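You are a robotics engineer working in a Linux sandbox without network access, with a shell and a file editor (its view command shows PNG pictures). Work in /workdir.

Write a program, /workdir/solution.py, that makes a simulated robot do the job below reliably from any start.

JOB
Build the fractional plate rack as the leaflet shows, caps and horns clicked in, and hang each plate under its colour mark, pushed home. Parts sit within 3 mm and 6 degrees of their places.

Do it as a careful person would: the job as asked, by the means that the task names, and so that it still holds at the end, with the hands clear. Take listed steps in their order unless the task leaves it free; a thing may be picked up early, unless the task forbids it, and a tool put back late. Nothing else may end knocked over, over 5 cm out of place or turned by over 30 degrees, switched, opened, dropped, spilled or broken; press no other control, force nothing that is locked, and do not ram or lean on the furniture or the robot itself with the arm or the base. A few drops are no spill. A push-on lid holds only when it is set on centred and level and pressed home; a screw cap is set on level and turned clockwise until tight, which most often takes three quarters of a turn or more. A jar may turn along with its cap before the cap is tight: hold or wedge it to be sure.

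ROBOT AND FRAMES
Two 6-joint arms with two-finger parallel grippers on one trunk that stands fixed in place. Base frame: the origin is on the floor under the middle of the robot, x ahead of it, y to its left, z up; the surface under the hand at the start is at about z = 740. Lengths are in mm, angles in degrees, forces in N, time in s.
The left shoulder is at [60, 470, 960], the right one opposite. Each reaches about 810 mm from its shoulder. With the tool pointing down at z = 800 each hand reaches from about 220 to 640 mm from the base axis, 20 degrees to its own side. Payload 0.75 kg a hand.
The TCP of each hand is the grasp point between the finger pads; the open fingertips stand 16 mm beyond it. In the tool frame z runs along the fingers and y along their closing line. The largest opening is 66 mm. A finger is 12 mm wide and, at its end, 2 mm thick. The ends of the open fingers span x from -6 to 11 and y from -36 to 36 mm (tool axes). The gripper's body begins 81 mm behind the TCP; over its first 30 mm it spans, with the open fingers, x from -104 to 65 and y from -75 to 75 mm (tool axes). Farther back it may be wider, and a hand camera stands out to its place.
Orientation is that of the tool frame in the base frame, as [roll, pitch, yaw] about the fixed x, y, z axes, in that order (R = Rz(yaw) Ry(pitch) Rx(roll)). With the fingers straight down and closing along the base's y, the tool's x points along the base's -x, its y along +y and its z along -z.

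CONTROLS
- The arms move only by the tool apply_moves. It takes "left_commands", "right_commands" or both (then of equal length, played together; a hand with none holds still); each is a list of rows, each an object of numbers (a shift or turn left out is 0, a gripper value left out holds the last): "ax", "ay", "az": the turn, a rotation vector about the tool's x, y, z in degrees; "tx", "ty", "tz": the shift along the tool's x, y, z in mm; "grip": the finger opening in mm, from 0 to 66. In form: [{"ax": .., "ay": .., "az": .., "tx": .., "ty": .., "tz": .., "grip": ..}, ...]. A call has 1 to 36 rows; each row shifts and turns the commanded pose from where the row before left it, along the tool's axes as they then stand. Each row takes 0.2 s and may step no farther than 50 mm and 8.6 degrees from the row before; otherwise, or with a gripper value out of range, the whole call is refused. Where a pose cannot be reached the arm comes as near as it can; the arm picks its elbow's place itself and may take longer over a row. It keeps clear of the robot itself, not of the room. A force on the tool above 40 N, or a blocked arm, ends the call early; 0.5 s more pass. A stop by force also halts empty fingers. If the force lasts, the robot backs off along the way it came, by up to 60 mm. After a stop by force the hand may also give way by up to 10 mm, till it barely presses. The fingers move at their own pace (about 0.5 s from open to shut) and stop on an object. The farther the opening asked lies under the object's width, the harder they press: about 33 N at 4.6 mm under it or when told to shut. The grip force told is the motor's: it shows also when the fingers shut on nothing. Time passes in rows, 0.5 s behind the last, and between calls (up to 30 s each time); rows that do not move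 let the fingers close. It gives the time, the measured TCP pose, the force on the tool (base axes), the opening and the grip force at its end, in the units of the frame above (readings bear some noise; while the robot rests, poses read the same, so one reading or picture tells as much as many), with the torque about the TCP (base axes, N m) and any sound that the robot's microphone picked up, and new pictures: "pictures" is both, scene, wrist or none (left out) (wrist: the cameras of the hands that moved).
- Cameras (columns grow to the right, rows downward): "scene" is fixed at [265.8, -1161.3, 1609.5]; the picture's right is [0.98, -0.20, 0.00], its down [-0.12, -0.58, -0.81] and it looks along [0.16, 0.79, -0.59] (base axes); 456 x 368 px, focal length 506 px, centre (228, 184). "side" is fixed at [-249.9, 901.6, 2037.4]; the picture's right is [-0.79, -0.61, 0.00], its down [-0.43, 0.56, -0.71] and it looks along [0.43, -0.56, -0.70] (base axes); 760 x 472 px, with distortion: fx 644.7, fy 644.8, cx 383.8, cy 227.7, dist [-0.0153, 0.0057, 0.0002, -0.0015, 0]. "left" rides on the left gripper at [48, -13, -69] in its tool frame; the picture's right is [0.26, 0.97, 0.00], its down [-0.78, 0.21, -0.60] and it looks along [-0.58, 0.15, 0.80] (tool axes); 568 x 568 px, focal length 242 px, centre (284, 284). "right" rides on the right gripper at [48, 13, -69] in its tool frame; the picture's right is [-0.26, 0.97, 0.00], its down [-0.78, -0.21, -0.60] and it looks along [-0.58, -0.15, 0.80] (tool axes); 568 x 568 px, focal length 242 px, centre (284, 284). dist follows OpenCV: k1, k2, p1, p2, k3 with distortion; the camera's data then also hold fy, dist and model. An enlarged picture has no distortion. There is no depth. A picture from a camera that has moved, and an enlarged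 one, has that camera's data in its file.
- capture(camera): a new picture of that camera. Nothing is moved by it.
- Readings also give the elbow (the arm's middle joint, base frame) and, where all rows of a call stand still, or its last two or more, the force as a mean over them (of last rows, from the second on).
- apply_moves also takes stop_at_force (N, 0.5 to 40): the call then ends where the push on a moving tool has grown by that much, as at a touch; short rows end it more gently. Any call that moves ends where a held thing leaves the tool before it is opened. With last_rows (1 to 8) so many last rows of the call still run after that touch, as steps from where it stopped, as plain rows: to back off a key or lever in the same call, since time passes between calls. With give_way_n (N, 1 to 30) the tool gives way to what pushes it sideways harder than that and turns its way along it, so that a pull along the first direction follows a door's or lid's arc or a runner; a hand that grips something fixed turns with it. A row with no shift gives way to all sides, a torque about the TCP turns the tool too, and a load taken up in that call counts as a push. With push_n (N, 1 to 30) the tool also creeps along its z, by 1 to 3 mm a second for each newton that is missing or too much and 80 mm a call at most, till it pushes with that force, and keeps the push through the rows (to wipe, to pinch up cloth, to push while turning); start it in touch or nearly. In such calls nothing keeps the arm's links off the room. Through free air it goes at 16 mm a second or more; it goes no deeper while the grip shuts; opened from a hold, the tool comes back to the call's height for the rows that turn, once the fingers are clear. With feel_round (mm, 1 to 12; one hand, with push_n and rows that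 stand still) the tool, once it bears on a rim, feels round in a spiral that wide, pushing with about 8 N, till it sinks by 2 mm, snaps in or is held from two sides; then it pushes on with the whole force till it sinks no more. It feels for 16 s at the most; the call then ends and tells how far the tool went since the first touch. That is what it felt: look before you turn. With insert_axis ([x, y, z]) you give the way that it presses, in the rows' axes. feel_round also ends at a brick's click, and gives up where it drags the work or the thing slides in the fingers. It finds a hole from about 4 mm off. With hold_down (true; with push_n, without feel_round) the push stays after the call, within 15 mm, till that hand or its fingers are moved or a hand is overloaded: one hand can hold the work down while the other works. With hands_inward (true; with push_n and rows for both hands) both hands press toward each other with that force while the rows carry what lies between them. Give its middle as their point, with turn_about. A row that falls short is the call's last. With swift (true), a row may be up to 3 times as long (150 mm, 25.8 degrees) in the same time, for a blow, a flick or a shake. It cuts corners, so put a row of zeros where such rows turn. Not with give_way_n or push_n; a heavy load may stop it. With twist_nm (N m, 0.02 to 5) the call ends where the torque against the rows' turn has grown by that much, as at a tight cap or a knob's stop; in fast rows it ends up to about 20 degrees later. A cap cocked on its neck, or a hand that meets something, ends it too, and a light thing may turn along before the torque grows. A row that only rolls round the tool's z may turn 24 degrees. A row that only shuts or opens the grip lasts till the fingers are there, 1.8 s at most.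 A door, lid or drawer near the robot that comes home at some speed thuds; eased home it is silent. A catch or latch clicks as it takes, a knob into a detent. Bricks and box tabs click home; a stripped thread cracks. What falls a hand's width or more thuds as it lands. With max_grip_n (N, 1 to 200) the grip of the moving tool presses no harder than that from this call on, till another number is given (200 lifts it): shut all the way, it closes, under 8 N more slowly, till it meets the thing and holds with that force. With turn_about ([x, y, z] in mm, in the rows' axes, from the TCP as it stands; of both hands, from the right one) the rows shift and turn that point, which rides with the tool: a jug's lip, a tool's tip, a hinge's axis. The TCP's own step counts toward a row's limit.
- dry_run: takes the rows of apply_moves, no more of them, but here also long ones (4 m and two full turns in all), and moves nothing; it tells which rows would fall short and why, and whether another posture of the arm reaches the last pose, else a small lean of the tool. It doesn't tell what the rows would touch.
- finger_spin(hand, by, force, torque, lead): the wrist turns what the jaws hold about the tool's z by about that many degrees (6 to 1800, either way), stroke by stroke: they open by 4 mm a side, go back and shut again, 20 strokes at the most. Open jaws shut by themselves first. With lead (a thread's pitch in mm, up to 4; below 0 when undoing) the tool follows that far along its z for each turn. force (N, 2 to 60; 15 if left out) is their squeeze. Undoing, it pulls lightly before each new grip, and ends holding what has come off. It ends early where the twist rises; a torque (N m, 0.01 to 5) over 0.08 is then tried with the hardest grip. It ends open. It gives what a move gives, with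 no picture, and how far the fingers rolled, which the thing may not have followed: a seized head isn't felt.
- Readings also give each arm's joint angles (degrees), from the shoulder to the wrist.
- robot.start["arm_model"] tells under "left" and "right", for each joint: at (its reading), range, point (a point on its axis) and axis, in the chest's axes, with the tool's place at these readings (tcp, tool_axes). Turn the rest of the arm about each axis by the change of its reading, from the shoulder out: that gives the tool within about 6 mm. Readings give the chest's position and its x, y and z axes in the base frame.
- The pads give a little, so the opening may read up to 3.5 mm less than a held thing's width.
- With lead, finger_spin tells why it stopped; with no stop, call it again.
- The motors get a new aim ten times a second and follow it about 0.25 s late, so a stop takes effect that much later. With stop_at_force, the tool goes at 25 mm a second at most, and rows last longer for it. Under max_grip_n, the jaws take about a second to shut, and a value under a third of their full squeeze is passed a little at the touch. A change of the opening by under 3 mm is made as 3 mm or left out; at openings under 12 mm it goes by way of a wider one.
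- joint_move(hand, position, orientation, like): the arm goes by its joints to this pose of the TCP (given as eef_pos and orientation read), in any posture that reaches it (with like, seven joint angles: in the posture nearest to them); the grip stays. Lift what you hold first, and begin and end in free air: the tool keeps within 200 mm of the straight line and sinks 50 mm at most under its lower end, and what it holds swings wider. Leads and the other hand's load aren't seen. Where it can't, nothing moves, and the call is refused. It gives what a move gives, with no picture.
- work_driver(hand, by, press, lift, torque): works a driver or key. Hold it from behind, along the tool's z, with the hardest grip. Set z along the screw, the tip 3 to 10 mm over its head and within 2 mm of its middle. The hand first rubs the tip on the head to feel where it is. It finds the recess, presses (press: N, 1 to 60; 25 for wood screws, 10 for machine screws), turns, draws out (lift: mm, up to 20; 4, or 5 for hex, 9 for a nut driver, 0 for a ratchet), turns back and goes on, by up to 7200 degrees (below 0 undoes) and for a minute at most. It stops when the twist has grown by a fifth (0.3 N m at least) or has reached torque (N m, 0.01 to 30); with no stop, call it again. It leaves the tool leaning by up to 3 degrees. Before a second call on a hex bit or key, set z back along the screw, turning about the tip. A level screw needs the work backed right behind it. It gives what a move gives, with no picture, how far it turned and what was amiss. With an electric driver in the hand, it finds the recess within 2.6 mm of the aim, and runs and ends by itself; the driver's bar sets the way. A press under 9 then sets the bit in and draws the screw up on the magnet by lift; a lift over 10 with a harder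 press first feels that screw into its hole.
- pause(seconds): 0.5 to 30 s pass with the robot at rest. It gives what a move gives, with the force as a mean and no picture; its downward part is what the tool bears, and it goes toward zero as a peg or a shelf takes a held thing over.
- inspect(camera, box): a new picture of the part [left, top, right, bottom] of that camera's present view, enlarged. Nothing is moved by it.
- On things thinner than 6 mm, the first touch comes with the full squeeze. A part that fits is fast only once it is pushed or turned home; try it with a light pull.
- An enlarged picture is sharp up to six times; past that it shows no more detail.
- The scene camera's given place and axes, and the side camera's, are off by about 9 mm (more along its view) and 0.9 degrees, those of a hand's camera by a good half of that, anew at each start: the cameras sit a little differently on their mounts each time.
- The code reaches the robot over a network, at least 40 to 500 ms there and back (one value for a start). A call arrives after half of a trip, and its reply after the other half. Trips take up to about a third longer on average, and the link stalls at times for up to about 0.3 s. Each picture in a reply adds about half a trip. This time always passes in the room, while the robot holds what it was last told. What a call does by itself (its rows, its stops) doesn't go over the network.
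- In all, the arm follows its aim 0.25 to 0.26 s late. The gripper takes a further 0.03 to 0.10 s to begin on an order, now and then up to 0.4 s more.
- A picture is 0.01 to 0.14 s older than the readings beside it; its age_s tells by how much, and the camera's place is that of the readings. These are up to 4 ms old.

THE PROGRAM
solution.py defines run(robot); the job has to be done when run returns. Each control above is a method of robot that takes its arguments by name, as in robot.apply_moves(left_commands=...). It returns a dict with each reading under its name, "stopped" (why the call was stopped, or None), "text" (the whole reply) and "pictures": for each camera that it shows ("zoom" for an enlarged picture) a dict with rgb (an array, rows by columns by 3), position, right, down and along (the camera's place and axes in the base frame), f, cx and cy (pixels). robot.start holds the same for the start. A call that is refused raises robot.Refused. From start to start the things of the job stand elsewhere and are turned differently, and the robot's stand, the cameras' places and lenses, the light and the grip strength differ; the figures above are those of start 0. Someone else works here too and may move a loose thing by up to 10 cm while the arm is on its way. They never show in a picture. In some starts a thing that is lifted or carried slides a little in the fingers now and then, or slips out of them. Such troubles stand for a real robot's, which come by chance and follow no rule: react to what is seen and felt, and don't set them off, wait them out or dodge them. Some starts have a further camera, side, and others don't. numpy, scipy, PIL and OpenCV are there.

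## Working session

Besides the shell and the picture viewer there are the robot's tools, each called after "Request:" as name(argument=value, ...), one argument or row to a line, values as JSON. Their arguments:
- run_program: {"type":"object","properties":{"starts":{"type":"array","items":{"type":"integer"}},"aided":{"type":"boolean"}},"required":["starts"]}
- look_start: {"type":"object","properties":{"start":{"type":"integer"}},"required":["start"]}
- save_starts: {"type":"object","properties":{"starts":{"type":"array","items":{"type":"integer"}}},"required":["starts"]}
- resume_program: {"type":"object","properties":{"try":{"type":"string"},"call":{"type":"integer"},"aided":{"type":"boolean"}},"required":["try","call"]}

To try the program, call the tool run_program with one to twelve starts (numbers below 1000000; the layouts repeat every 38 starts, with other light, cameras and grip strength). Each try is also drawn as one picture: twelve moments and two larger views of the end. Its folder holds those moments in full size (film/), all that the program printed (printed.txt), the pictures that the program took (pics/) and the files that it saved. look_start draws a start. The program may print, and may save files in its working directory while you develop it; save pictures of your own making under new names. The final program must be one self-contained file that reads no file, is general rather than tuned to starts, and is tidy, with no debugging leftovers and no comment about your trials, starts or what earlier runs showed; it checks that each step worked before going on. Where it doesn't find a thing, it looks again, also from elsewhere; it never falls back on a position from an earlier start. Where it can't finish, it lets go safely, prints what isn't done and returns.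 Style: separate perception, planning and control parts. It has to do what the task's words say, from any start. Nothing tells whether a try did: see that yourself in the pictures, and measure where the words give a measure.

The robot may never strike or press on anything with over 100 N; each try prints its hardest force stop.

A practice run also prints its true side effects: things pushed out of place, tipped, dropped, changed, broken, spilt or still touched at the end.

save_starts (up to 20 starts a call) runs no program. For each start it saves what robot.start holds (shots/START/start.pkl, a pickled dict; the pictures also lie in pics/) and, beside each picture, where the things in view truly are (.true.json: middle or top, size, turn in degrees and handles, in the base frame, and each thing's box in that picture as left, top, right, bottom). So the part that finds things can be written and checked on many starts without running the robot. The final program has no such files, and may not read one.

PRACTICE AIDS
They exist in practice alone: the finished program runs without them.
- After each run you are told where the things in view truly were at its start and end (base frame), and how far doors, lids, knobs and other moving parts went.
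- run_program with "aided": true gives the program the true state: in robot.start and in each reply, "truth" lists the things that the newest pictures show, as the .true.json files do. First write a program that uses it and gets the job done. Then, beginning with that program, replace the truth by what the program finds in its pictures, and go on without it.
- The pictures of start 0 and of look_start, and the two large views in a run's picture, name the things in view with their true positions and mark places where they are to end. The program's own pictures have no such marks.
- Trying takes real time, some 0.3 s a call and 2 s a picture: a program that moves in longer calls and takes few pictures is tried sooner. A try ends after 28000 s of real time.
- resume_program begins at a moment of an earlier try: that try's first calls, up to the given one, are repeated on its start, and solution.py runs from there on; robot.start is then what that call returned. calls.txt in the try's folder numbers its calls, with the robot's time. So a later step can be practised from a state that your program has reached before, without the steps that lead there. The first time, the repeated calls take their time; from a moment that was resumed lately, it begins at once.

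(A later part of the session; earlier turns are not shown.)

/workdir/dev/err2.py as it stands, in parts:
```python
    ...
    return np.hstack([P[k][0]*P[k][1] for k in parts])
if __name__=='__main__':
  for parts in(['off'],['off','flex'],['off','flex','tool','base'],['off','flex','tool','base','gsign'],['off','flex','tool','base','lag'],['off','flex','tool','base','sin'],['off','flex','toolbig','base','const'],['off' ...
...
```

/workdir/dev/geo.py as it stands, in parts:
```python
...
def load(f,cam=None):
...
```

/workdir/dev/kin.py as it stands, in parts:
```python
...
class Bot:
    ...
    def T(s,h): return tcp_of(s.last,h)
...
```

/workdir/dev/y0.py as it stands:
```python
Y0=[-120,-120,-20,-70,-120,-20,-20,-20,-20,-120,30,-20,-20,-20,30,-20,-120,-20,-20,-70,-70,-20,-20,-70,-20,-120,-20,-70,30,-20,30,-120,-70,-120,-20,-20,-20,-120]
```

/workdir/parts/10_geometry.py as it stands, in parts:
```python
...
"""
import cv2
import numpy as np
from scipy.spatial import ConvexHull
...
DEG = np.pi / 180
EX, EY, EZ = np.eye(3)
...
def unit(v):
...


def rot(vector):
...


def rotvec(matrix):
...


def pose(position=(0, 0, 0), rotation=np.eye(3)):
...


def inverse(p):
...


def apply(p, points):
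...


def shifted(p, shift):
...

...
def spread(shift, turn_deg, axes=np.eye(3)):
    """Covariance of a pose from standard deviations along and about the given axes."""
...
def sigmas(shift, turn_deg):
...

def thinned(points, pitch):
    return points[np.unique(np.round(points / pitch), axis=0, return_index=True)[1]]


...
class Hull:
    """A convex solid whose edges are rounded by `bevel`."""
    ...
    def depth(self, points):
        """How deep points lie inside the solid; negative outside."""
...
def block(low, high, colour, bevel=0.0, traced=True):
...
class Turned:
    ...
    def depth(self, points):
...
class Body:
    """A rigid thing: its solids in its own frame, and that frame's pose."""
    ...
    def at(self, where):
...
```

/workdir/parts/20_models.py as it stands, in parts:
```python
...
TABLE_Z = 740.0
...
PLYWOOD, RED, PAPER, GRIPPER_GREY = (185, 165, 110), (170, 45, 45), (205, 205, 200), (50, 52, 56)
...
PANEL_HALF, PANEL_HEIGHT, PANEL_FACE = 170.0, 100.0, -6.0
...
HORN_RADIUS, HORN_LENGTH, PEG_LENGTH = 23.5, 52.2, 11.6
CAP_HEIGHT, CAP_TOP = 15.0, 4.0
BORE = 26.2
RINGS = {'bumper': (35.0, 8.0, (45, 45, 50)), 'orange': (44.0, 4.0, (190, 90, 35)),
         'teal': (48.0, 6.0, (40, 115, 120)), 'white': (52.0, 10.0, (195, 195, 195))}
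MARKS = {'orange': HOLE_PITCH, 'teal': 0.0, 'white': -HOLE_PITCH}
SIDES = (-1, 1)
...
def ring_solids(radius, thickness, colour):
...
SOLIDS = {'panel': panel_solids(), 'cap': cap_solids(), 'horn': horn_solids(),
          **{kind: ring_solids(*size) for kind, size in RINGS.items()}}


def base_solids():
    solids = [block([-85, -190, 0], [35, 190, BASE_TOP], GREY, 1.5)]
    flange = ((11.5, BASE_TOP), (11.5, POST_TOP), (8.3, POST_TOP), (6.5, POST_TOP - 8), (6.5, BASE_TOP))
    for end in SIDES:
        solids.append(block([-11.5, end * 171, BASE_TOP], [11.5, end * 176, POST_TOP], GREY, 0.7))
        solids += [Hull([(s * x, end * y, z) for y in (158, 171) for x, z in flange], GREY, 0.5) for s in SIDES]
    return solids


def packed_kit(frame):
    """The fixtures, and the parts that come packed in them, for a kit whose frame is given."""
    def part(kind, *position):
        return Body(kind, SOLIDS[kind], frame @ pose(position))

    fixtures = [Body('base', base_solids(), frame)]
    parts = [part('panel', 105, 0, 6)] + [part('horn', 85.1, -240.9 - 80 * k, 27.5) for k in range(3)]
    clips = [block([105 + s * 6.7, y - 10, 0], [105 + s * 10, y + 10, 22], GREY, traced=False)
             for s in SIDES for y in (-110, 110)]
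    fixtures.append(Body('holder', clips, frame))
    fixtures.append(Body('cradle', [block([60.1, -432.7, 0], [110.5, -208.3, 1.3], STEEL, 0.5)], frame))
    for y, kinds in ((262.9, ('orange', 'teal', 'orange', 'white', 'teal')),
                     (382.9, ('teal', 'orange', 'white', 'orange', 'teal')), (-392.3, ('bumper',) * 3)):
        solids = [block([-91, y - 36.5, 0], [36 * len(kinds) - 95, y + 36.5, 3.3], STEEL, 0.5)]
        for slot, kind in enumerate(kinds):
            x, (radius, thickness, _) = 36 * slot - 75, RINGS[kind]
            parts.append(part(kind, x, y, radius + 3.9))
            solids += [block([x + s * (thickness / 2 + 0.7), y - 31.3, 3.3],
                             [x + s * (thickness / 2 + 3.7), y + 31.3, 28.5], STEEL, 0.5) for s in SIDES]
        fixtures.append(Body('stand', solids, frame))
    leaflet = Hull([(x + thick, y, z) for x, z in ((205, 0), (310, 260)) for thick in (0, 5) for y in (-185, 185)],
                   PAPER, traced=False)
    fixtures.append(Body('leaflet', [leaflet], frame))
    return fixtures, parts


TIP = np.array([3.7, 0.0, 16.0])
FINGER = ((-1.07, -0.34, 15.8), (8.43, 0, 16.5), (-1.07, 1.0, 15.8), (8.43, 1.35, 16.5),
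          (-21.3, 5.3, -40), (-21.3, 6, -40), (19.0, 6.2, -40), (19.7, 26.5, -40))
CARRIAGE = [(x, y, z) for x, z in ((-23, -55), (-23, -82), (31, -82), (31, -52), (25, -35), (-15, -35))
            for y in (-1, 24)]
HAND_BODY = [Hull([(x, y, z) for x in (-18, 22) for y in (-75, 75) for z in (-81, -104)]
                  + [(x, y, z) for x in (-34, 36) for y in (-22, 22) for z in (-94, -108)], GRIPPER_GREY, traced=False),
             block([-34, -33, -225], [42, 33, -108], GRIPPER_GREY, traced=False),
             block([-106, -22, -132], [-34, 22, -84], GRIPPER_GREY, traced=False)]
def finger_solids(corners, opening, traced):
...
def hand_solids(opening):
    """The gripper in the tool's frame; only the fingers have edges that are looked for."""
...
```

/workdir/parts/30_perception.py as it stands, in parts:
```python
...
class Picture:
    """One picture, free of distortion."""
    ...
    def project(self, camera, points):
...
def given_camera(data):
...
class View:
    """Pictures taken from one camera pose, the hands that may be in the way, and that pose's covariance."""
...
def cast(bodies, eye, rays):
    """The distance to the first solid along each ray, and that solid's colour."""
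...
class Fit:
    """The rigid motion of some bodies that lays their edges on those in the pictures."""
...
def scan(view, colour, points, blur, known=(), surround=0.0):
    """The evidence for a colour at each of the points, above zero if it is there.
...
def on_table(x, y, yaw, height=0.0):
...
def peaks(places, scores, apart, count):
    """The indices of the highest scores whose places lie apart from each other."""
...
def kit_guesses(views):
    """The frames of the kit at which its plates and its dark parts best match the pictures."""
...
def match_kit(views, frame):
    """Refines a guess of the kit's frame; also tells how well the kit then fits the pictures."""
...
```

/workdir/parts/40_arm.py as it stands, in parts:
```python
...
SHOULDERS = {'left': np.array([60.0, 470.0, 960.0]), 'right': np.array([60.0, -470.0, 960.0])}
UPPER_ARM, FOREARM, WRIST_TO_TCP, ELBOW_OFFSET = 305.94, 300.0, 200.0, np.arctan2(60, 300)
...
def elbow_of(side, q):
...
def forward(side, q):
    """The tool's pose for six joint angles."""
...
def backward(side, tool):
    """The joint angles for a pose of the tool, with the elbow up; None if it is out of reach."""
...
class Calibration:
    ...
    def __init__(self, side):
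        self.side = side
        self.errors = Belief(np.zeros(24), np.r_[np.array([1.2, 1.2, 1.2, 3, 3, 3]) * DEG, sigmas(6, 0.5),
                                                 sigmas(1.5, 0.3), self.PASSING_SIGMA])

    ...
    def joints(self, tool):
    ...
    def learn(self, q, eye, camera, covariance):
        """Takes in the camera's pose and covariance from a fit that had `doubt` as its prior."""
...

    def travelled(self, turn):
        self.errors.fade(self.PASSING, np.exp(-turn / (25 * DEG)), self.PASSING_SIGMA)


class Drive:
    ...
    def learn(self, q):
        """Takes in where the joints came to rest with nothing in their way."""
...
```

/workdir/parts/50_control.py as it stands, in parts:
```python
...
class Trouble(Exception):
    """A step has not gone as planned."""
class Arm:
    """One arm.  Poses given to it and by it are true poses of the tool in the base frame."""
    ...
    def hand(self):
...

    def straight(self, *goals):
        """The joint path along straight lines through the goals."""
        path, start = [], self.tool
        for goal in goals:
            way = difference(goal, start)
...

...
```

View /workdir/tmp/a.png

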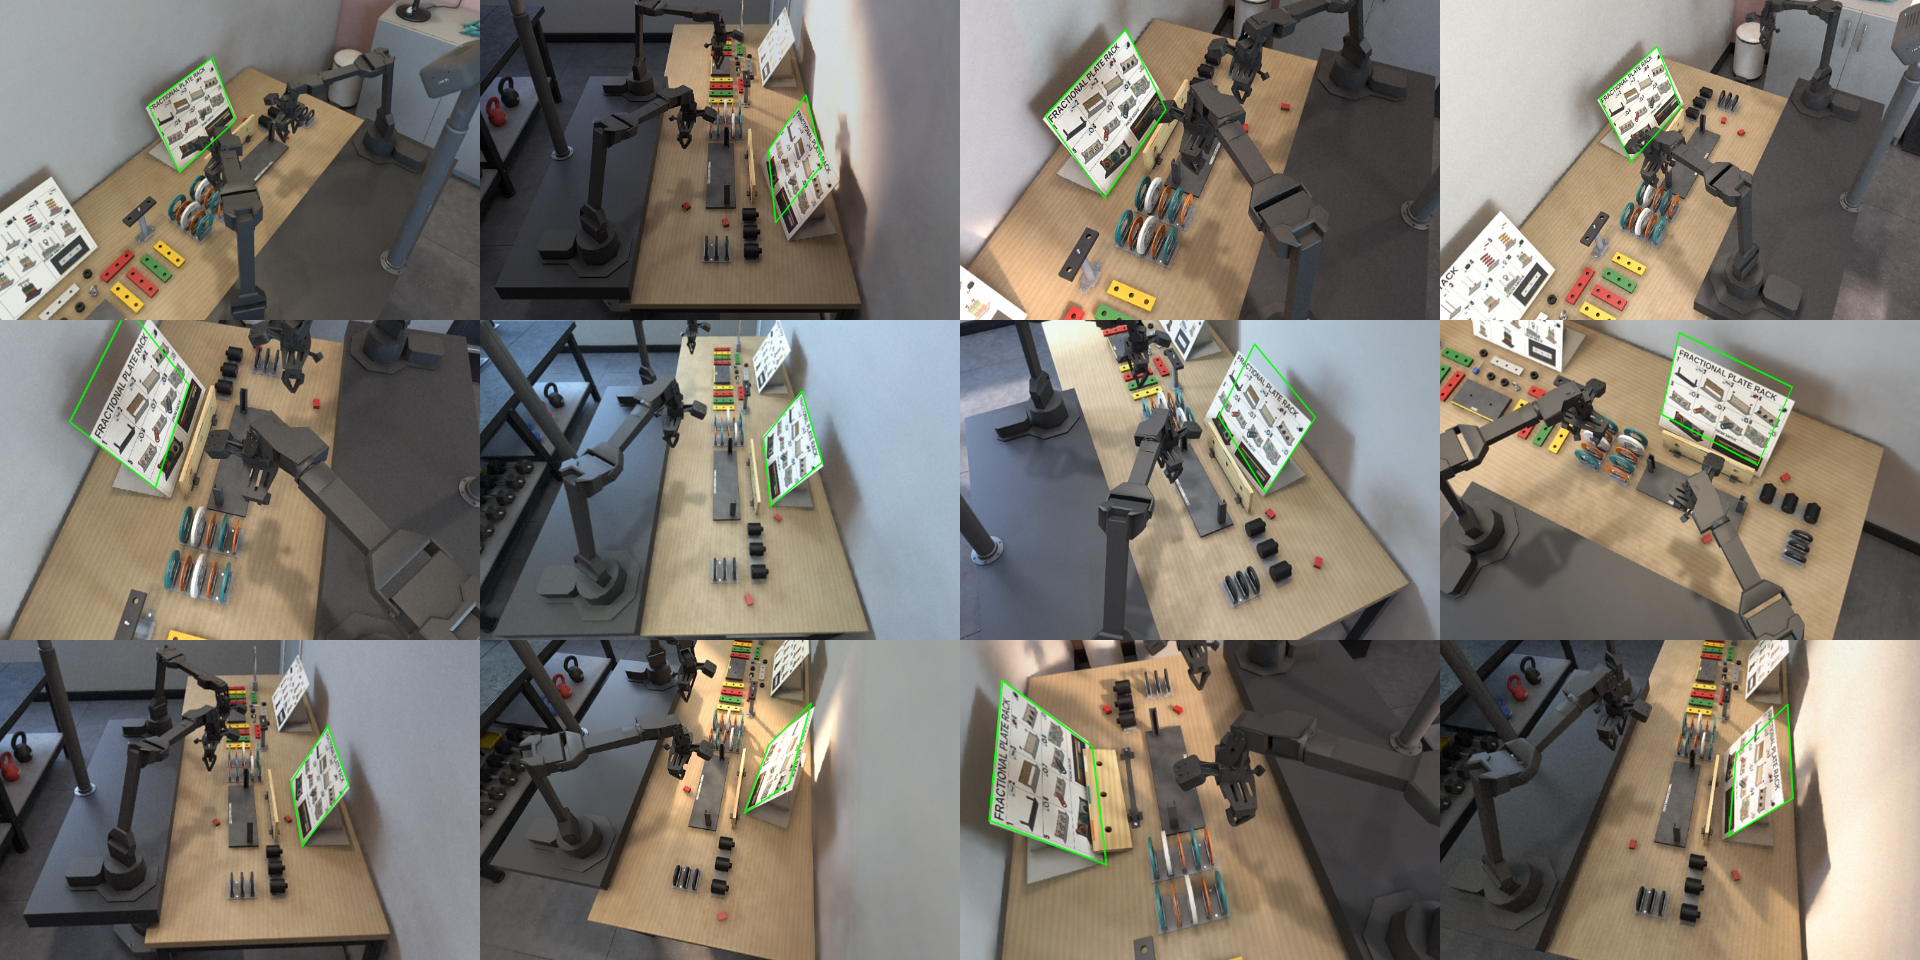

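```bash
cd /workdir; python3 - <<'E'
s=open('parts/20_models.py').read()
a=s.index("    leaflet = Hull(");b=s.index("    return fixtures, parts")
s=s[:a]+'''    keep_out = Hull([(x + depth, y, z) for x, z in ((215, 50), (340, 270)) for depth in (0, 60) for y in (-280, 380)],
                    PAPER, traced=False)
    fixtures.append(Body('leaflet', [keep_out], frame))
'''+s[b:]
s=s.replace('''def base_solids():''','''class Part(Body):
    """A loose part.

    `firm`: it is held in its place, so cameras can take their bearings from it.
    `way_out`: the straight move that frees it.  `used`: a step of the job has claimed it.
    """

    def __init__(self, kind, where, firm=False):
        super().__init__(kind, SOLIDS[kind], where)
        self.firm, self.way_out, self.used = firm, LIFTS[kind] * EZ, False


def base_solids():''')
s=s.replace("return Body(kind, SOLIDS[kind], frame @ pose(position))","return Part(kind, frame @ pose(position), firm=kind != 'panel')")
s=s.replace('''          **{kind: ring_solids(*size) for kind, size in RINGS.items()}}
''','''          **{kind: ring_solids(*size) for kind, size in RINGS.items()}}
LIFTS = {'panel': 45.0, 'cap': 45.0, 'horn': 60.0, 'bumper': 80.0, 'orange': 112.0, 'teal': 112.0, 'white': 112.0}
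WEIGHTS = {'panel': 2.5, 'cap': 0.1, 'horn': 1.0, 'bumper': 0.2, 'orange': 1.2, 'teal': 2.4, 'white': 4.9}
''')
s=s.replace('''TIP = np.array''','''class Scene:
    """What is known to stand on the table."""

    def __init__(self, frame):
        self.frame = frame
        self.fixtures, self.parts = packed_kit(frame)

    def bodies(self, *left_out):
        return [body for body in self.fixtures + self.parts if body not in left_out]

    def landmarks(self):
        return self.fixtures + [part for part in self.parts if part.firm]


TIP = np.array''')
open('parts/20_models.py','w').write(s)
E
cat > parts/35_sight.py <<'E'


# ======================================================================================
# Perception: taking pictures, and keeping the scene and the cameras' poses up to date
# ======================================================================================

def resting_poses(kind):
    """The ways in which a part can lie on the table, at the table's origin."""
    if kind == 'cap':
        return [pose([0, 0, CAP_HEIGHT - CAP_TOP], rot(yaw * DEG * EZ)) for yaw in range(0, 180, 30)]
    return []


class Sight:
    """The cameras.  Every picture from a hand also improves the calibration of its arm."""

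    def __init__(self, robot, arms):
        self.robot, self.arms, self.scene = robot, arms, None
        self.lenses = {name: Picture(data) for name, data in robot.start['pictures'].items()}
        self.fixed = {name: given_camera(data) for name, data in robot.start['pictures'].items() if name not in arms}

    def camera(self, name):
        return self.fixed[name] if name in self.fixed else self.arms[name].tool @ self.arms[name].eye

    def _picture(self, name, around):
        """A new picture; enlarged around some points if these are given."""
        if around is None:
            data = self.robot.capture(camera=name)['pictures'][name]
        else:
            lens = self.lenses[name]
            pixels = np.clip(lens.project(self.camera(name), around), 0, lens.size)
            half = np.clip(np.ptp(pixels, axis=0).max() / 2, lens.size.min() / 12, lens.size.min() / 2)
            middle = np.clip((pixels.min(0) + pixels.max(0)) / 2, half, lens.size - half)
            box = [int(v) for v in (*(middle - half), *(middle + half))]
            data = self.robot.inspect(camera=name, box=box)['pictures']['zoom']
        if name in self.arms:
            self.arms[name].q = backward(name, given_camera(data) @ inverse(self.arms[name].mount))
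        return Picture(data)

    def _view(self, name, pictures):
        camera, arm = self.camera(name), self.arms.get(name)
        doubt = arm.calibration.doubt(arm.q, arm.eye) if arm else spread([6, 6, 10], 0.7, camera[:3, :3])
        return View(camera, pictures, [arm.hand for arm in self.arms.values()], doubt)

    def _take_bearings(self, name, view):
        """Corrects a camera's pose by the landmarks that it sees."""
        landmarks = self.scene.landmarks()
        fit = Fit([view], landmarks, view.camera[:3, 3], view.doubt, self.scene.bodies(*landmarks))
        if fit.good and name in self.arms:
            self.arms[name].recalibrate(inverse(fit.motion) @ view.camera, fit.covariance)
        elif fit.good:
            self.fixed[name] = inverse(fit.motion) @ view.camera
        return fit.good

    def look(self, name, around=None):
        pictures = [self._picture(name, around)]
        if name in self.arms and not self._take_bearings(name, self._view(name, pictures)):
            self.arms[name].calibration.distrust()
            self._take_bearings(name, self._view(name, pictures))
        return self._view(name, pictures)

    def find_eye(self, arm):
        """Finds where a hand's camera truly sits, from its own fingers."""
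        pictures = [self._picture(arm.side, None), self._picture(arm.side, apply(arm.tool, cube(TIP - 10 * EZ, 40)))]
        fingers = Body('hand', hand_solids(arm.opening), np.eye(4))
        fit = Fit([View(arm.mount, pictures)], [fingers], arm.mount[:3, 3], spread(4, 0.25))
        if fit.good:
            arm.eye = inverse(fit.motion) @ arm.mount
        return fit.good

    def find_kit(self):
        """Finds the kit anywhere on the table; gives the views that show it, or None."""
        views = {name: self._view(name, [self._picture(name, None)]) for name in self.lenses}
        for guess in kit_guesses(list(views.values())):
            frame, quality = match_kit(list(views.values()), guess)
            if quality > 0.55:
                self.scene = Scene(frame)
                for name, view in views.items():
                    self._take_bearings(name, view)
                return {name: self._view(name, view.pictures) for name, view in views.items()}
        return None

    def fit(self, part, views, prior, centre=None):
        return Fit(views, [part], part.position if centre is None else centre, prior, self.scene.bodies(part))

    def measure(self, part, views, prior, centre=None):
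        """Updates a part's pose; false if it is not about where it was thought to be."""
        fit = self.fit(part, views, prior, centre)
        if fit.good:
            part.pose = fit.pose
        return fit.good

    def search(self, kind, views):
        """Looks over the table for a part of a kind that is not in the scene yet, and adds it."""
        places = np.array([(x, y, TABLE_Z + 10) for x in range(170, 780, 4) for y in range(-720, 520, 4)], np.float32)
        evidence = np.array([scan(view, SOLIDS[kind][0].colour, places, 7, self.scene.bodies(), surround=2.0)
                             for view in views.values()])
        for k in peaks(places, evidence.sum(0), 40, 4):
            name = list(views)[evidence[:, k].argmax()]
            view = self.look(name, cube(places[k], 110))
            guesses = [Part(kind, on_table(*places[k, :2], 0) @ rest) for rest in resting_poses(kind)]
            fit = max((self.fit(guess, [view], spread([8, 8, 0.7], [0.5, 0.5, 15])) for guess in guesses),
                      key=lambda fit: fit.quality)
            if fit.good:
                self.scene.parts.append(Part(kind, fit.pose))
                return self.scene.parts[-1]
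        return None
E
cat > parts/60_planning.py <<'E'


# ======================================================================================
# Planning: grasps, presses, lookouts and routes that are within reach and touch nothing else
# ======================================================================================

Grasp = namedtuple('Grasp', 'tool width depth cost')
Place = namedtuple('Place', 'pose way_in')
Transfer = namedtuple('Transfer', 'cost arm grasp pick place')

APPROACH_PLAY, RELEASE_PLAY, STANDOFF = 18.0, 8.0, 40.0
ROUND = ('horn', *RINGS)


def pointing(tip, along, across):
    """The tool's pose with its fingertips at a point, given its z and roughly its y."""
    along = unit(along)
    across = unit(across - (across @ along) * along)
    axes = np.c_[np.cross(across, along), across, along]
    return pose(tip - axes @ TIP, axes)


def backed(tool, distance):
    return shifted(tool, -distance * tool[:3, 2])


def leaning(*turns):
    """Straight down, turned by some degrees about each of some axes in turn."""
    along = -EZ
    for axis, degrees in turns:
        along = rot(axis * degrees * DEG) @ along
    return along


def grasps_of(kind):
    """The pinches that hold a part, as poses of the tool in the part's frame."""
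    if kind == 'panel':
        return [Grasp(pointing([0, y, PANEL_HEIGHT - 20], leaning((EY, skew), (EX, lean)), s * EX), 12, 30,
                      (skew / 8) ** 2)
                for y in (-30, -15, 0, 15, 30) for lean in range(-50, 51, 10) for skew in (0, -5, -10) for s in SIDES]
    if kind == 'cap':
        return [Grasp(pointing([0, 0, z], leaning((np.cross(across, EZ), skew), (across, lean)), s * across), width, 12,
                      cost + (lean / 40) ** 2 + (skew / 8) ** 2)
                for across, z, width, cost in ((EX, -4, 30.2, 0), (EY, -1, 21, 3))
                for lean in range(-50, 51, 10) for skew in (-10, 0, 10) for s in SIDES]
    if kind == 'horn':
        return [Grasp(pointing([x, 0, 0] + 4 * leaning((EY, -lean)), leaning((EY, -lean)), s * EY), 2 * HORN_RADIUS, 32,
                      ((70 - lean) / 30) ** 2) for x in (-8, 0) for lean in range(0, 71, 10) for s in SIDES]
    radius, thickness, _ = RINGS[kind]
    tip = BORE + 1.5 + 0.2 * (radius - BORE)
    return [Grasp(pointing(tip * EZ, leaning((EX, lean)), EX), thickness, radius - tip + 4, (lean / 50) ** 2)
            for lean in (-40, -20, 0, 20, 40)]


def turns_of(kind):
    """The turns that leave a part looking the same."""
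    flips = [np.eye(3)] if kind in ('panel', 'horn') else [np.eye(3), rot(np.pi * EZ)]
    spins = range(0, 360, 10) if kind in ROUND else [0]
    return [pose(rotation=flip @ rot(spin * DEG * EX)) for flip in flips for spin in spins]


GRASPS = {kind: grasps_of(kind) for kind in SOLIDS}
TURNS = {kind: turns_of(kind) for kind in SOLIDS}
SKINS = {kind: np.vstack([solid.skin(10) for solid in solids]) for kind, solids in SOLIDS.items()}
FINGER_SKIN = np.vstack([finger_solids(FINGER, 0, False)[1].skin(5), finger_solids(CARRIAGE, 0, False)[1].skin(10)])
BODY_SKIN = np.vstack([solid.skin(12) for solid in HAND_BODY])
CAMERA_SKIN = block([-11, -11, -22], [11, 11, 1], GRIPPER_GREY).skin(8)


def most_alike(kind, goal, near):
    """Of the poses that look like the goal, the one that is turned least from another."""
    goal = max((goal @ turn for turn in TURNS[kind]), key=lambda alike: np.trace(alike[:3, :3].T @ near[:3, :3]))
    return goal @ pose(rotation=rot(EX * rotvec(inverse(goal) @ near)[0])) if kind in ROUND else goal


def hand_cloud(arm, opening, load=None):
    """Points on the hand, and on a load given as (kind, hold), with the room that each should have."""
    finger = FINGER_SKIN + EY * opening / 2
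    points = np.vstack([finger, finger * [1, -1, 1], BODY_SKIN, apply(arm.mount, CAMERA_SKIN)])
    margins = np.clip(2.5 + 0.1 * (TIP[2] - points[:, 2]), 0, 8)
    if load:
        skin = apply(load[1], SKINS[load[0]])
        points, margins = np.r_[points, skin], np.r_[margins, np.full(len(skin), 4.0)]
    return points, margins


class Obstacles:
    """The table and some bodies."""

    def __init__(self, bodies):
        self.solids = [(inverse(body.pose), solid) for body in bodies for solid in body.solids]
        corners = [apply(body.pose, solid.corners) for body in bodies for solid in body.solids]
        self.low, self.high = np.array([c.min(0) for c in corners]), np.array([c.max(0) for c in corners])

    def room(self, tool, cloud, scale=1.0):
        """The least share of its margin that any point of a cloud keeps; 1 if all keep all of it."""
        points, margins = apply(tool, cloud[0]), scale * cloud[1]
        share = min(((points[:, 2] - TABLE_Z) / margins).min(), 1.0)
        low, high = points - margins[:, None], points + margins[:, None]
        for k in np.nonzero(((self.low < high.max(0)) & (self.high > low.min(0))).all(1))[0]:
            near = ((self.low[k] < high) & (self.high[k] > low)).all(1)
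            if near.any():
                frame, solid = self.solids[k]
                share = min(share, (-solid.depth(apply(frame, points[near])) / margins[near]).min())
        return share

    def crowding(self, stations):
        """The cost of the tightest of some (tool, cloud) stations."""
        share = 1.0
        for tool, cloud in stations:
            share = min(share, self.room(tool, cloud))
            if share < 0.3:
                return np.inf
        return 12 * (1 - share) ** 2


def strain(arm, *tools):
    """The cost of the worst of some poses of the tool; infinite beyond reach or near a joint's limit."""
    worst = 0.0
    for tool in tools:
        q = arm.calibration.joints(tool) if tool[2, 2] < 0.2 else None
        if q is None:
            return np.inf
        wrist = tool[:3, 3] - WRIST_TO_TCP * tool[:3, 2] - SHOULDERS[arm.side]
        waist, shoulder, elbow, roll, pitch, spin = q / DEG
        if not (abs(waist) < 100 and -90 < shoulder < 67 and 26 < elbow < 155 and abs(roll) < 140
                and 14 < pitch < 110 and abs(spin) < 160 and np.hypot(*wrist[:2]) > 170):
            return np.inf
        worst = max(worst, (max(65 - elbow, 0) / 20) ** 2 + (max(35 - pitch, 0) / 12) ** 2
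                    + (roll / 90) ** 2 + (spin / 130) ** 4)
    return worst


def arm_spheres(arm, q):
    """Spheres that hold an arm and its load."""
    tool, elbow = forward(arm.side, q), elbow_of(arm.side, q)
    wrist = tool[:3, 3] - WRIST_TO_TCP * tool[:3, 2]
    spheres = [(*point, 45) for point in (*np.linspace(SHOULDERS[arm.side], elbow, 5), *np.linspace(elbow, wrist, 6))]
    spheres += [(*apply(tool, point), radius) for point, radius in (
        ((0, 0, -145), 50), ((-75, 0, -108), 40), ((50, 0, -80), 30), ((0, 0, -5), 42),
        *(((0, y, z), 38) for y in (-45, 0, 45) for z in (-55, -92)))]
    if arm.held:
        spheres += [(*point, 15) for point in apply(tool @ arm.hold, SKINS[arm.held.kind][::8])]
    return np.array(spheres)


def arms_gap(arm, postures, other, q):
    """The least distance between one arm in any of some postures and the other arm."""
    mine, theirs = np.vstack([arm_spheres(arm, posture) for posture in postures]), arm_spheres(other, q)
    return (np.linalg.norm(mine[:, None, :3] - theirs[:, :3], axis=2) - mine[:, 3:] - theirs[:, 3]).min()


def cheapest(options, extra_cost, limit=np.inf):
    """The (cost, option) that is cheapest once a further cost, dearer to work out, is added."""
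    best = (np.inf, None)
    for cost, option in sorted(options, key=lambda pair: pair[0]):
        if cost >= min(best[0], limit):
            break
        best = min(best, (cost + extra_cost(option), option), key=lambda pair: pair[0])
    return best


def sampled(corners, step=3 * DEG):
    return np.vstack([np.linspace(a, b, int(abs(b - a).max() / step) + 2) for a, b in zip(corners, corners[1:])])


class Planner:
    ARMS_GAP = 35.0

    def __init__(self, scene, arms):
        self.scene, self.arms = scene, arms

    def transfer(self, part, start, place):
        """The best arm and grasp to take a part from one Place to another; the cost is infinite if there is none."""
        rest = self.scene.bodies(part)
        others = Obstacles(rest)
        with_part = [Obstacles(rest + [part.at(end.pose)]) for end in (start, place)]

        def options(arm, grasp, end):
            for turn in TURNS[part.kind]:
                tool = end.pose @ turn @ grasp.tool
                cost = strain(arm, tool, shifted(tool, -end.way_in), backed(tool, grasp.depth + STANDOFF))
                lever = apply(end.pose, part.solids[0].centre) - apply(tool, TIP)
                yield cost + (np.cross(lever, WEIGHTS[part.kind] * EZ) @ tool[:3, 1] / 70) ** 2, tool

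        def crowding(arm, grasp, end, obstacles, play, tool):
            empty = hand_cloud(arm, min(grasp.width + play, 66))
            full = hand_cloud(arm, grasp.width)
            return (obstacles.crowding((backed(tool, back), empty) for back in (0, grasp.depth, grasp.depth + STANDOFF))
                    + others.crowding((shifted(tool, -share * end.way_in), full) for share in (0.5, 1)))

        ways = []
        for arm in self.arms.values():
            for grasp in GRASPS[part.kind]:
                ends = [list(options(arm, grasp, end)) for end in (start, place)]
                ways.append((grasp.cost + sum(min(cost for cost, _ in end) for end in ends), arm, grasp, ends))
        best = Transfer(np.inf, None, None, None, None)
        for bound, arm, grasp, ends in sorted(ways, key=lambda way: way[0]):
            if bound >= best.cost:
                break
            cost, tools = grasp.cost, []
            for end, choices, obstacles, play in zip((start, place), ends, with_part, (APPROACH_PLAY, RELEASE_PLAY)):
                extra, tool = cheapest(choices, partial(crowding, arm, grasp, end, obstacles, play), best.cost - cost)
                cost, tools = cost + extra, tools + [tool]
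                if cost >= best.cost:
                    break
            else:
                best = Transfer(cost, arm, grasp, *tools)
        return best

    def press(self, part, point, way_in, straightness):
        """The arm and the tool's pose to press on a point of a part with shut fingertips, or None."""
        direction, obstacles = unit(way_in), Obstacles(self.scene.bodies(part))
        options = []
        for lean, roll, spin in product(range(0, 81, 10), range(-60, 61, 15), range(0, 360, 45)):
            along = leaning((EY, -lean), (EX, roll))
            off_line = np.arccos(np.clip(along @ direction, -1, 1)) / DEG
            if off_line < 62:
                tool = pointing(point, along, rot(along * spin * DEG) @ np.cross(along, EX + 1e-3 * EZ))
                lead = (apply(tool, hand_cloud(self.arms['left'], 0)[0][:4]) - point) @ direction
                tool = shifted(tool, -lead.max() * direction)
                options += [(strain(arm, tool, shifted(tool, -way_in)) + (off_line / straightness) ** 2, (arm, tool))
                            for arm in self.arms.values()]
        pressed = Obstacles([part])

        def crowding(option):
            arm, tool = option
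            cloud = hand_cloud(arm, 0)
            return (obstacles.crowding((shifted(tool, -share * way_in), cloud) for share in (0.05, 0.5, 1))
                    + pressed.crowding([(shifted(tool, -3 * direction), cloud)]))

        return cheapest(options, crowding)[1]

    def lookout(self, arm, points, busy, postures, distances):
        """The joint angles from which an arm's camera sees some points past the busy arm in its postures."""
        middle, obstacles = points.mean(0), Obstacles(self.scene.bodies())
        cloud, sideways = hand_cloud(arm, 66), np.sign(SHOULDERS[arm.side][1])
        gaze = unit(arm.eye[:3, 2] + EZ)
        tools = []
        for far, turn, rise, roll in product(distances, (0, 20, 40, 60), (15, 30, 45), (-90, -45, 0, 45, 90)):
            away = rot(-sideways * turn * DEG * EZ) @ rot(rise * DEG * EY) @ -EX
            upright = pointing(np.zeros(3), -away, np.cross(-away, -EZ))[:3, :3]
            axes = rot(roll * DEG * away) @ upright @ rot(np.cross(gaze, EZ))
            tools.append((0.5, pose(middle + far * away - axes @ arm.eye[:3, 3], axes)))

        def cost(tool):
            away = (tool @ arm.eye)[:3, 3] - middle
            far = np.linalg.norm(away)
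            return (strain(arm, tool) + (max(far - distances[0], 0) / 110) ** 2 + (max(distances[0] - far, 0) / 40) ** 2
                    + (np.arccos(-away[0] / far) / (55 * DEG)) ** 4)

        def hindrance(tool):
            q, camera = arm.calibration.joints(tool), tool @ arm.eye
            local = apply(inverse(camera), points)
            if (abs(local[:, :2]) > local[:, 2:]).any() or arms_gap(busy, postures, arm, q) < self.ARMS_GAP + 15:
                return np.inf
            hands = [Body('hand', hand_solids(66), tool), busy.hand.at(busy.calibration.tool(postures[-1]))]
            sight = points - camera[:3, 3]
            hidden = cast(hands, camera[:3, 3], unit(sight))[0] < np.linalg.norm(sight, axis=1)
            return 8 * hidden.mean() + (np.inf if obstacles.room(tool, cloud, 4) < 1 else 0)

        tool = cheapest([(move + cost(tool), tool) for move, tool in [(0, arm.tool), *tools]], hindrance)[1]
        return None if tool is None else arm.calibration.joints(tool)

    def route(self, arm, goal, opening):
        """The corners of a free joint path to a posture: straight there, or by way of a raised arm."""
        obstacles = Obstacles(self.scene.bodies(arm.held))
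        cloud = hand_cloud(arm, opening, arm.held and (arm.held.kind, arm.hold))
        ends = np.array([apply(arm.calibration.tool(q), TIP) for q in (arm.q, goal)])

        def room(corners):
            share = 1.0
            for tool in map(arm.calibration.tool, sampled(corners)):
                from_ends = np.linalg.norm(ends - apply(tool, TIP), axis=1).min()
                share = min(share, obstacles.room(tool, cloud, np.clip(0.3 + from_ends / 20, 0, 3.5)))
                if share < 0:
                    break
            return share

        best, raised = (0.0, None), -DEG * np.eye(6)[1]
        for first, last in sorted(product((0, 6, 14, 26), repeat=2), key=sum):
            corners = [arm.q, arm.q + first * raised, goal + last * raised, goal]
            best = max(best, (room(corners), corners), key=lambda pair: pair[0])
            if best[0] == 1:
                break
        if best[0] < 0.4:
            raise Trouble(f'there is no free way for the {arm.side} arm')
        return best[1]
E
python3 - <<'E'
s=open('/workdir/parts/10_geometry.py').read()
s=s.replace('''import cv2
''','''from collections import namedtuple
from functools import partial
from itertools import product

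import cv2
''')
s=s.replace('''def thinned''','''def cube(middle, size):
    """The middles of a cube's faces."""
    return middle + np.r_[np.eye(3), -np.eye(3)] * size / 2


def thinned''')
open('/workdir/parts/10_geometry.py','w').write(s)
s=open('/workdir/parts/40_arm.py').read()
s=s.replace("sigmas(6, 0.5)","sigmas(7, 0.6)")
s=s.replace('''    def travelled(self, turn):''','''    def distrust(self):
        self.errors.covariance[self.PASSING, self.PASSING] += np.diag(sigmas(2.5, 0.7) ** 2)

    def travelled(self, turn):''')
open('/workdir/parts/40_arm.py','w').write(s)
s=open('/workdir/parts/50_control.py').read()
s=s.replace('''    def straight(self''','''    def recalibrate(self, camera, covariance):
        self.calibration.learn(self.q, self.eye, camera, covariance)
        if self.held:
            self.held.pose = self.tool @ self.hold

    def straight(self''')
open('/workdir/parts/50_control.py','w').write(s)
E
bash dev/mk.sh; cat > dev/plan.py <<'E'
from g import *
from y0 import Y0
import time,json,glob
class R: pass
def setup(s):
    r=R();r.start=pickle.load(open(f'/workdir/shots/{s}/start.pkl','rb'));arms={h:Arm(r,h) for h in SHOULDERS}
    sc=Scene(pose([490,Y0[s],740]));T={}
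    for f in glob.glob(f'/workdir/shots/{s}/**/*.true.json',recursive=True):
        j=json.load(open(f))
        for t in (j if isinstance(j,list) else j.get('things',j)): T[(t['name'],tuple(round(x) for x in t['centre']))]=t
    for t in T.values():
        if 'cap' in t['name']: sc.parts.append(Part('cap',on_table(*t['centre'][:2],t['yaw']*DEG,11)))
        if 'panel' in t['name'] and t['tilt']==90: sc.parts[0].pose=on_table(*t['centre'][:2],(t['yaw']+90)*DEG,t['centre'][2]-790)
    return r,arms,sc,Planner(sc,arms)
def show(t):
    if t.arm is None: return 'NONE'
    return f'{t.cost:.1f} {t.arm.side[0]} w{t.grasp.width:.0f} '+' '.join(str((t.arm.calibration.joints(T)/DEG).round().astype(int)[2:]).replace(' ',',').replace(',,',',').replace(',,',',')+f'z{T[:3,2].round(1)}' for T in(t.pick,t.place))
if __name__=='__main__':
  for s in (0,3,2,10,1,33):
    r,arms,sc,pl=setup(s);F=sc.frame;print('start',s,Y0[s])
    def do(part,pose_,way,final=None):
        t0=time.time();t=pl.transfer(part,Place(part.pose,-part.way_out),Place(pose_,np.array(way,float)));print('  ',part.kind,show(t),round(time.time()-t0,1));part.pose=pose_ if final is None else final;part.used=True
    P=sc.parts[0];do(P,F@pose([0,0,12]),[0,0,-115])
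    if s in(1,33): continue
    for c,y in zip(sc.parts[-2:],(167,-167)): do(c,F@pose([0,y,112.5]),[0,0,-25])
    for c,y in zip(sc.parts[1:4],MARKS.values()): do(c,P.pose@pose([-32.1,y,57]),[25,0,0])
    st={k:0 for k in MARKS}
    for kind,m in [('bumper',m) for m in MARKS]+[(m,m) for m,n in zip(MARKS,(4,4,2)) for _ in range(n)]:
        c=next(p for p in sc.parts if p.kind==kind and not p.used);t=RINGS[kind][1];gap=min(18,HORN_LENGTH-st[m]-t-7)
        H=P.pose@pose([-6,MARKS[m],57]);do(c,H@pose([-st[m]-gap-t/2,0,0]),[HORN_LENGTH+10-st[m]-gap,0,0],H@pose([-st[m]-t/2,0,-2.7]));st[m]+=t
        if st[m]<15 or kind=='white':
            t0=time.time();o=pl.press(c,apply(H,[-st[m],0,31]),np.array([35.,0,0]),40);print('      press',o and (o[0].side,o[1][:3,2],o[1][:3,0]),round(time.time()-t0,1))
E
./py dev/plan.py
```

```text
start 0 -120
   panel 2.1 r w12 [,49,28,61,-74]z[ 0.1  0.5 -0.9] [,86,34,44,-79]z[ 0.1  0.5 -0.9] 0.1
   cap 4.9 r w30 [131,110,29,29]z[ 0.4  0.5 -0.8] [,49,37,53,115]z[ 0.   0.6 -0.8] 0.1
   cap 0.7 r w30 [,59,8,46,-22]z[ 0.3  0.2 -0.9] [,94,23,57,-88]z[ 0.   0.3 -0.9] 0.1
   horn 3.0 r w47 [93,-9,31,21]z[ 0.3  0.  -0.9] [,65,-13,49,61]z[ 0.3  0.2 -0.9] 0.6
   horn 3.0 r w47 [103,-61,27,60]z[ 0.5 -0.3 -0.8] [,68,-43,74,65]z[ 0.5 -0.4 -0.7] 0.5
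   horn 3.1 r w47 [,94,24,33,-28]z[ 0.3  0.2 -0.9] [107,-21,34,52]z[ 0.3  0.  -0.9] 0.5
   bumper 0.9 r w8 [113,23,55,54]z[ 0.   0.3 -0.9] [,52,16,64,-51]z[ 0.   0.3 -0.9] 0.2
      press ('left', array([ 0.94,  0.09, -0.33]), array([-0.  ,  0.97,  0.26])) 0.1
   bumper 0.2 r w8 [105,23,58,58]z[ 0.   0.3 -0.9] [,74,9,62,-56]z[ 0.   0.2 -1. ] 0.1
      press ('right', array([ 0.94, -0.17, -0.3 ]), array([-0.  , -0.87,  0.5 ])) 0.1
   bumper 0.2 r w8 [96,22,61,61]z[ 0.   0.3 -0.9] [,80,-9,72,-52]z[-0.  -0.2 -1. ] 0.1
      press ('right', array([ 0.87, -0.35, -0.35]), array([-0.  , -0.71,  0.71])) 0.1
   orange 0.4 l w4 [81,0,63,46]z[ 0. -0. -1.] [,63,-27,53,60]z[ 0.  -0.5 -0.9] 0.1
      press ('left', array([ 0.94,  0.09, -0.33]), array([-0.  ,  0.97,  0.26])) 0.1
   orange 0.8 l w4 [73,-9,61,60]z[ 0.  -0.2 -1. ] [,54,-16,63,50]z[ 0.  -0.3 -0.9] 0.1
   orange 0.7 l w4 [95,0,57,62]z[ 0.  0. -1.] [,56,-16,62,50]z[ 0.  -0.3 -0.9] 0.2
   orange 0.7 l w4 [75,0,66,66]z[ 0.  0. -1.] [,70,-29,50,62]z[ 0.  -0.5 -0.9] 0.1
   teal 3.1 l w6 [81,-9,58,57]z[ 0.  -0.2 -1. ] [,33,-31,56,53]z[ 0.  -0.6 -0.8] 0.3
      press ('right', array([ 0.94, -0.24, -0.24]), array([-0.  , -0.71,  0.71])) 0.1
   teal 2.8 l w6 [,64,-32,60,82]z[ 0.  -0.5 -0.9] [,42,-33,51,57]z[ 0.  -0.6 -0.8] 0.2
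   teal 1.3 l w6 [107,-12,48,71]z[ 0.  -0.2 -1. ] [,55,-52,42,75]z[ 0.  -0.8 -0.6] 0.1
   teal 5.3 l w6 [,69,-10,67,75]z[ 0.  -0.2 -1. ] [,60,-56,40,-100]z[-0.  -0.8 -0.6] 0.3
   white NONE 0.1
      press ('right', array([ 0.87, -0.35, -0.35]), array([-0.35, -0.93,  0.07])) 0.1
   white NONE 0.1
      press ('right', array([ 0.87, -0.43, -0.25]), array([-0.35, -0.88,  0.3 ])) 0.1
start 3 -70
   panel 4.3 r w12 [,38,26,64,-68]z[ 0.1  0.5 -0.9] [,80,31,45,-73]z[ 0.1  0.5 -0.9] 0.2
   cap NONE 0.1
   cap 0.1 r w30 [108,0,42,-63]z[ 0.  0. -1.] [,79,0,68,-61]z[ 0.  0. -1.] 0.1
   horn 3.0 r w47 [,88,-12,34,29]z[ 0.3  0.  -0.9] [59,-7,42,61]z[ 0.3  0.3 -0.9] 0.7
   horn 2.6 r w47 [,99,-57,32,61]z[ 0.5 -0.3 -0.8] [,71,-36,58,71]z[ 0.5 -0.2 -0.9] 0.5
   horn 3.1 r w47 [,95,39,36,-35]z[ 0.3  0.3 -0.9] [,98,-21,39,56]z[ 0.3  0.  -0.9] 0.5
   bumper 1.6 r w8 [116,-25,52,-60]z[-0.  -0.3 -0.9] [,52,25,56,124]z[ 0.   0.5 -0.9] 0.2
      press ('left', array([ 0.94,  0.17, -0.3 ]), array([-0.  ,  0.87,  0.5 ])) 0.1
   bumper 0.2 r w8 [107,-24,56,-61]z[-0.  -0.3 -0.9] [,62,8,68,-51]z[ 0.   0.2 -1. ] 0.1
      press ('right', array([ 0.94, -0.17, -0.3 ]), array([-0.  , -0.87,  0.5 ])) 0.2
   bumper 0.2 r w8 [,98,-23,59,-64]z[-0.  -0.3 -0.9] [,78,0,67,-54]z[ 0.  0. -1.] 0.1
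      press ('right', array([ 0.87, -0.35, -0.35]), array([-0.  , -0.71,  0.71])) 0.1
   orange 0.1 l w4 [93,0,58,52]z[ 0.  0. -1.] [,68,-18,58,57]z[ 0.  -0.3 -0.9] 0.1
      press ('left', array([ 0.94,  0.17, -0.3 ]), array([-0.  ,  0.87,  0.5 ])) 0.2
   orange 0.5 l w4 [74,0,67,57]z[ 0.  0. -1.] [,69,-18,57,57]z[ 0.  -0.3 -0.9] 0.2
   orange 0.5 l w4 [96,10,61,57]z[ 0.   0.2 -1. ] [,71,-18,57,56]z[ 0.  -0.3 -0.9] 0.2
   orange 0.6 l w4 [76,10,69,62]z[ 0.   0.2 -1. ] [,72,-18,56,56]z[ 0.  -0.3 -0.9] 0.2
   teal 0.8 l w6 [,90,-10,55,63]z[ 0.  -0.2 -1. ] [,57,-38,48,65]z[ 0.  -0.6 -0.8] 0.1
      press ('right', array([ 0.94, -0.17, -0.3 ]), array([-0.  , -0.87,  0.5 ])) 0.2
   teal 1.0 l w6 [,70,-33,60,87]z[ 0.  -0.5 -0.9] [,59,-38,47,65]z[ 0.  -0.6 -0.8] 0.1
   teal 0.8 l w6 [112,-13,48,78]z[ 0.  -0.2 -1. ] [,61,-39,46,66]z[ 0.  -0.6 -0.8] 0.1
   teal 4.4 l w6 [,74,-11,65,81]z[ 0.  -0.2 -1. ] [,64,-40,45,68]z[ 0.  -0.6 -0.8] 0.3
   white NONE 0.1
      press ('right', array([ 0.87, -0.35, -0.35]), array([-0.35, -0.93,  0.07])) 0.1
   white NONE 0.2
      press ('right', array([ 0.94, -0.24, -0.24]), array([-0.  , -0.71,  0.71])) 0.1
start 2 -20
   panel 10.2 r w12 [,37,37,59,-73]z[ 0.1  0.6 -0.8] [,80,47,41,-85]z[ 0.1  0.6 -0.8] 0.2
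   cap NONE 0.1
   cap 0.3 r w30 [92,0,50,97]z[ 0.  0. -1.] [,70,0,72,-56]z[ 0.  0. -1.] 0.1
   horn 3.3 r w47 [,83,-14,37,35]z[ 0.3  0.  -0.9] [52,-1,36,60]z[ 0.3  0.5 -0.8] 0.7
   horn 2.4 r w47 [,94,-53,37,61]z[ 0.5 -0.3 -0.8] [,66,-32,53,73]z[ 0.5  0.  -0.9] 0.5
   horn 3.1 r w47 [,96,39,32,-30]z[ 0.3  0.3 -0.9] [,88,-20,45,59]z[ 0.3  0.  -0.9] 0.7
   bumper 5.0 r w8 [112,-22,56,-54]z[-0.  -0.3 -0.9] [,32,22,64,131]z[ 0.   0.5 -0.9] 0.2
      press ('left', array([ 0.94,  0.17, -0.3 ]), array([-0.  ,  0.87,  0.5 ])) 0.2
   bumper 0.7 r w8 [106,-12,53,-66]z[-0.  -0.2 -1. ] [,57,16,63,-53]z[ 0.   0.3 -0.9] 0.2
      press ('right', array([ 0.94, -0.17, -0.3 ]), array([-0.  , -0.87,  0.5 ])) 0.2
   bumper 0.1 r w8 [,94,-21,62,-60]z[-0.  -0.3 -0.9] [,67,0,72,-50]z[ 0.  0. -1.] 0.1
      press ('right', array([ 0.87, -0.35, -0.35]), array([-0.  , -0.71,  0.71])) 0.1
   orange 0.1 l w4 [101,0,55,57]z[ 0.  0. -1.] [70,-8,64,53]z[ 0.  -0.2 -1. ] 0.1
      press ('left', array([ 0.94,  0.17, -0.3 ]), array([-0.  ,  0.87,  0.5 ])) 0.1
   orange 0.5 l w4 [83,0,63,62]z[ 0.  0. -1.] [71,-8,64,53]z[ 0.  -0.2 -1. ] 0.2
   orange 0.5 l w4 [102,11,58,62]z[ 0.   0.2 -1. ] [72,-8,63,52]z[ 0.  -0.2 -1. ] 0.2
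   orange 0.5 l w4 [82,10,66,67]z[ 0.   0.2 -1. ] [73,-8,63,52]z[ 0.  -0.2 -1. ] 0.2
   teal 0.5 l w6 [92,0,59,59]z[ 0.  0. -1.] [,63,-27,52,60]z[ 0.  -0.5 -0.9] 0.1
      press ('right', array([ 0.94, -0.17, -0.3 ]), array([-0.  , -0.87,  0.5 ])) 0.2
   teal 0.6 l w6 [,70,-21,63,82]z[ 0.  -0.3 -0.9] [,62,-27,53,58]z[ 0.  -0.5 -0.9] 0.1
   teal 0.5 l w6 [114,0,50,73]z[ 0.  0. -1.] [,67,-28,51,60]z[ 0.  -0.5 -0.9] 0.1
   teal 4.0 l w6 [74,0,67,77]z[ 0.  0. -1.] [,67,-28,50,60]z[ 0.  -0.5 -0.9] 0.4
   white 5.3 l w10 [72,0,69,64]z[ 0.  0. -1.] [,37,-32,53,-125]z[-0.  -0.6 -0.8] 0.2
      press ('right', array([ 0.94, -0.24, -0.24]), array([-0.  , -0.71,  0.71])) 0.1
   white 4.2 l w10 [89,20,69,58]z[ 0.   0.3 -0.9] [,35,-31,54,-127]z[-0.  -0.6 -0.8] 0.2
      press ('right', array([ 0.94, -0.24, -0.24]), array([-0.  , -0.71,  0.71])) 0.1
start 10 30
   panel 8.1 l w12 [,35,-37,60,72]z[ 0.1 -0.6 -0.8] [,79,-47,41,84]z[ 0.1 -0.6 -0.8] 0.2
   cap NONE 0.1
   cap 0.3 r w30 [104,15,41,-85]z[-0.   0.2 -1. ] [,68,9,67,-58]z[ 0.   0.2 -1. ] 0.1
   horn 4.2 r w47 [83,-1,32,30]z[ 0.3  0.2 -0.9] [45,6,30,60]z[ 0.3  0.6 -0.7] 0.5
   horn 2.4 r w47 [,95,-72,36,83]z[ 0.6 -0.3 -0.7] [,65,-45,44,92]z[ 0.6  0.1 -0.8] 0.5
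   horn 3.2 r w47 [,96,55,35,-39]z[ 0.3  0.5 -0.8] [,85,-13,38,58]z[ 0.3  0.2 -0.9] 0.7
   bumper NONE 0.2
      press ('left', array([ 0.87,  0.35, -0.35]), array([-0.  ,  0.71,  0.71])) 0.1
   bumper 1.3 r w8 [103,-11,56,-63]z[-0.  -0.2 -1. ] [,57,26,55,122]z[ 0.   0.5 -0.9] 0.2
      press ('left', array([ 0.94,  0.17, -0.3 ]), array([-0.  ,  0.87,  0.5 ])) 0.2
   bumper 0.1 r w8 [,93,-11,60,-64]z[-0.  -0.2 -1. ] [,65,8,66,-52]z[ 0.   0.2 -1. ] 0.1
      press ('right', array([ 0.94, -0.17, -0.3 ]), array([-0.  , -0.87,  0.5 ])) 0.1
   orange 0.1 l w4 [102,10,59,52]z[ 0.   0.2 -1. ] [71,0,70,50]z[ 0.  0. -1.] 0.1
      press ('left', array([ 0.94,  0.24, -0.24]), array([-0.  ,  0.71,  0.71])) 0.1
   orange 0.5 l w4 [84,10,66,58]z[ 0.   0.2 -1. ] [72,0,70,50]z[ 0.  0. -1.] 0.2
   orange 0.5 l w4 [105,-50,71,-40]z[-0.  -0.8 -0.6] [73,0,69,50]z[ 0.  0. -1.] 0.2
   orange 0.5 l w4 [,86,-49,76,-50]z[-0.  -0.8 -0.6] [75,0,69,49]z[ 0.  0. -1.] 0.2
   teal 0.3 l w6 [99,0,56,65]z[ 0.  0. -1.] [,65,-17,59,55]z[ 0.  -0.3 -0.9] 0.1
      press ('left', array([ 0.94,  0.17, -0.3 ]), array([-0.  ,  0.87,  0.5 ])) 0.2
   teal 0.4 l w6 [,72,-11,66,79]z[ 0.  -0.2 -1. ] [,67,-17,58,55]z[ 0.  -0.3 -0.9] 0.1
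   teal 0.3 l w6 [114,12,53,66]z[ 0.   0.2 -1. ] [,69,-17,57,55]z[ 0.  -0.3 -0.9] 0.1
   teal 3.8 l w6 [77,0,66,83]z[ 0.  0. -1.] [,69,-17,57,55]z[ 0.  -0.3 -0.9] 0.4
   white 1.6 l w10 [,86,-23,58,89]z[ 0.  -0.3 -0.9] [,53,-36,49,62]z[ 0.  -0.6 -0.8] 0.1
      press ('right', array([ 0.94, -0.17, -0.3 ]), array([-0.  , -0.87,  0.5 ])) 0.1
   white 1.8 l w10 [94,21,65,62]z[ 0.   0.3 -0.9] [,58,-38,46,-115]z[-0.  -0.6 -0.8] 0.2
      press ('right', array([ 0.94, -0.24, -0.24]), array([-0.  , -0.71,  0.71])) 0.1
start 1 -120
   panel 9.8 r w12 [,35,27,64,-76]z[ 0.2  0.5 -0.9] [,93,35,36,-82]z[ 0.2  0.5 -0.9] 0.2
start 33 -120
   panel 7.1 r w12 [,33,26,66,-68]z[ 0.1  0.5 -0.9] [,90,35,44,-84]z[ 0.1  0.5 -0.9] 0.2
```

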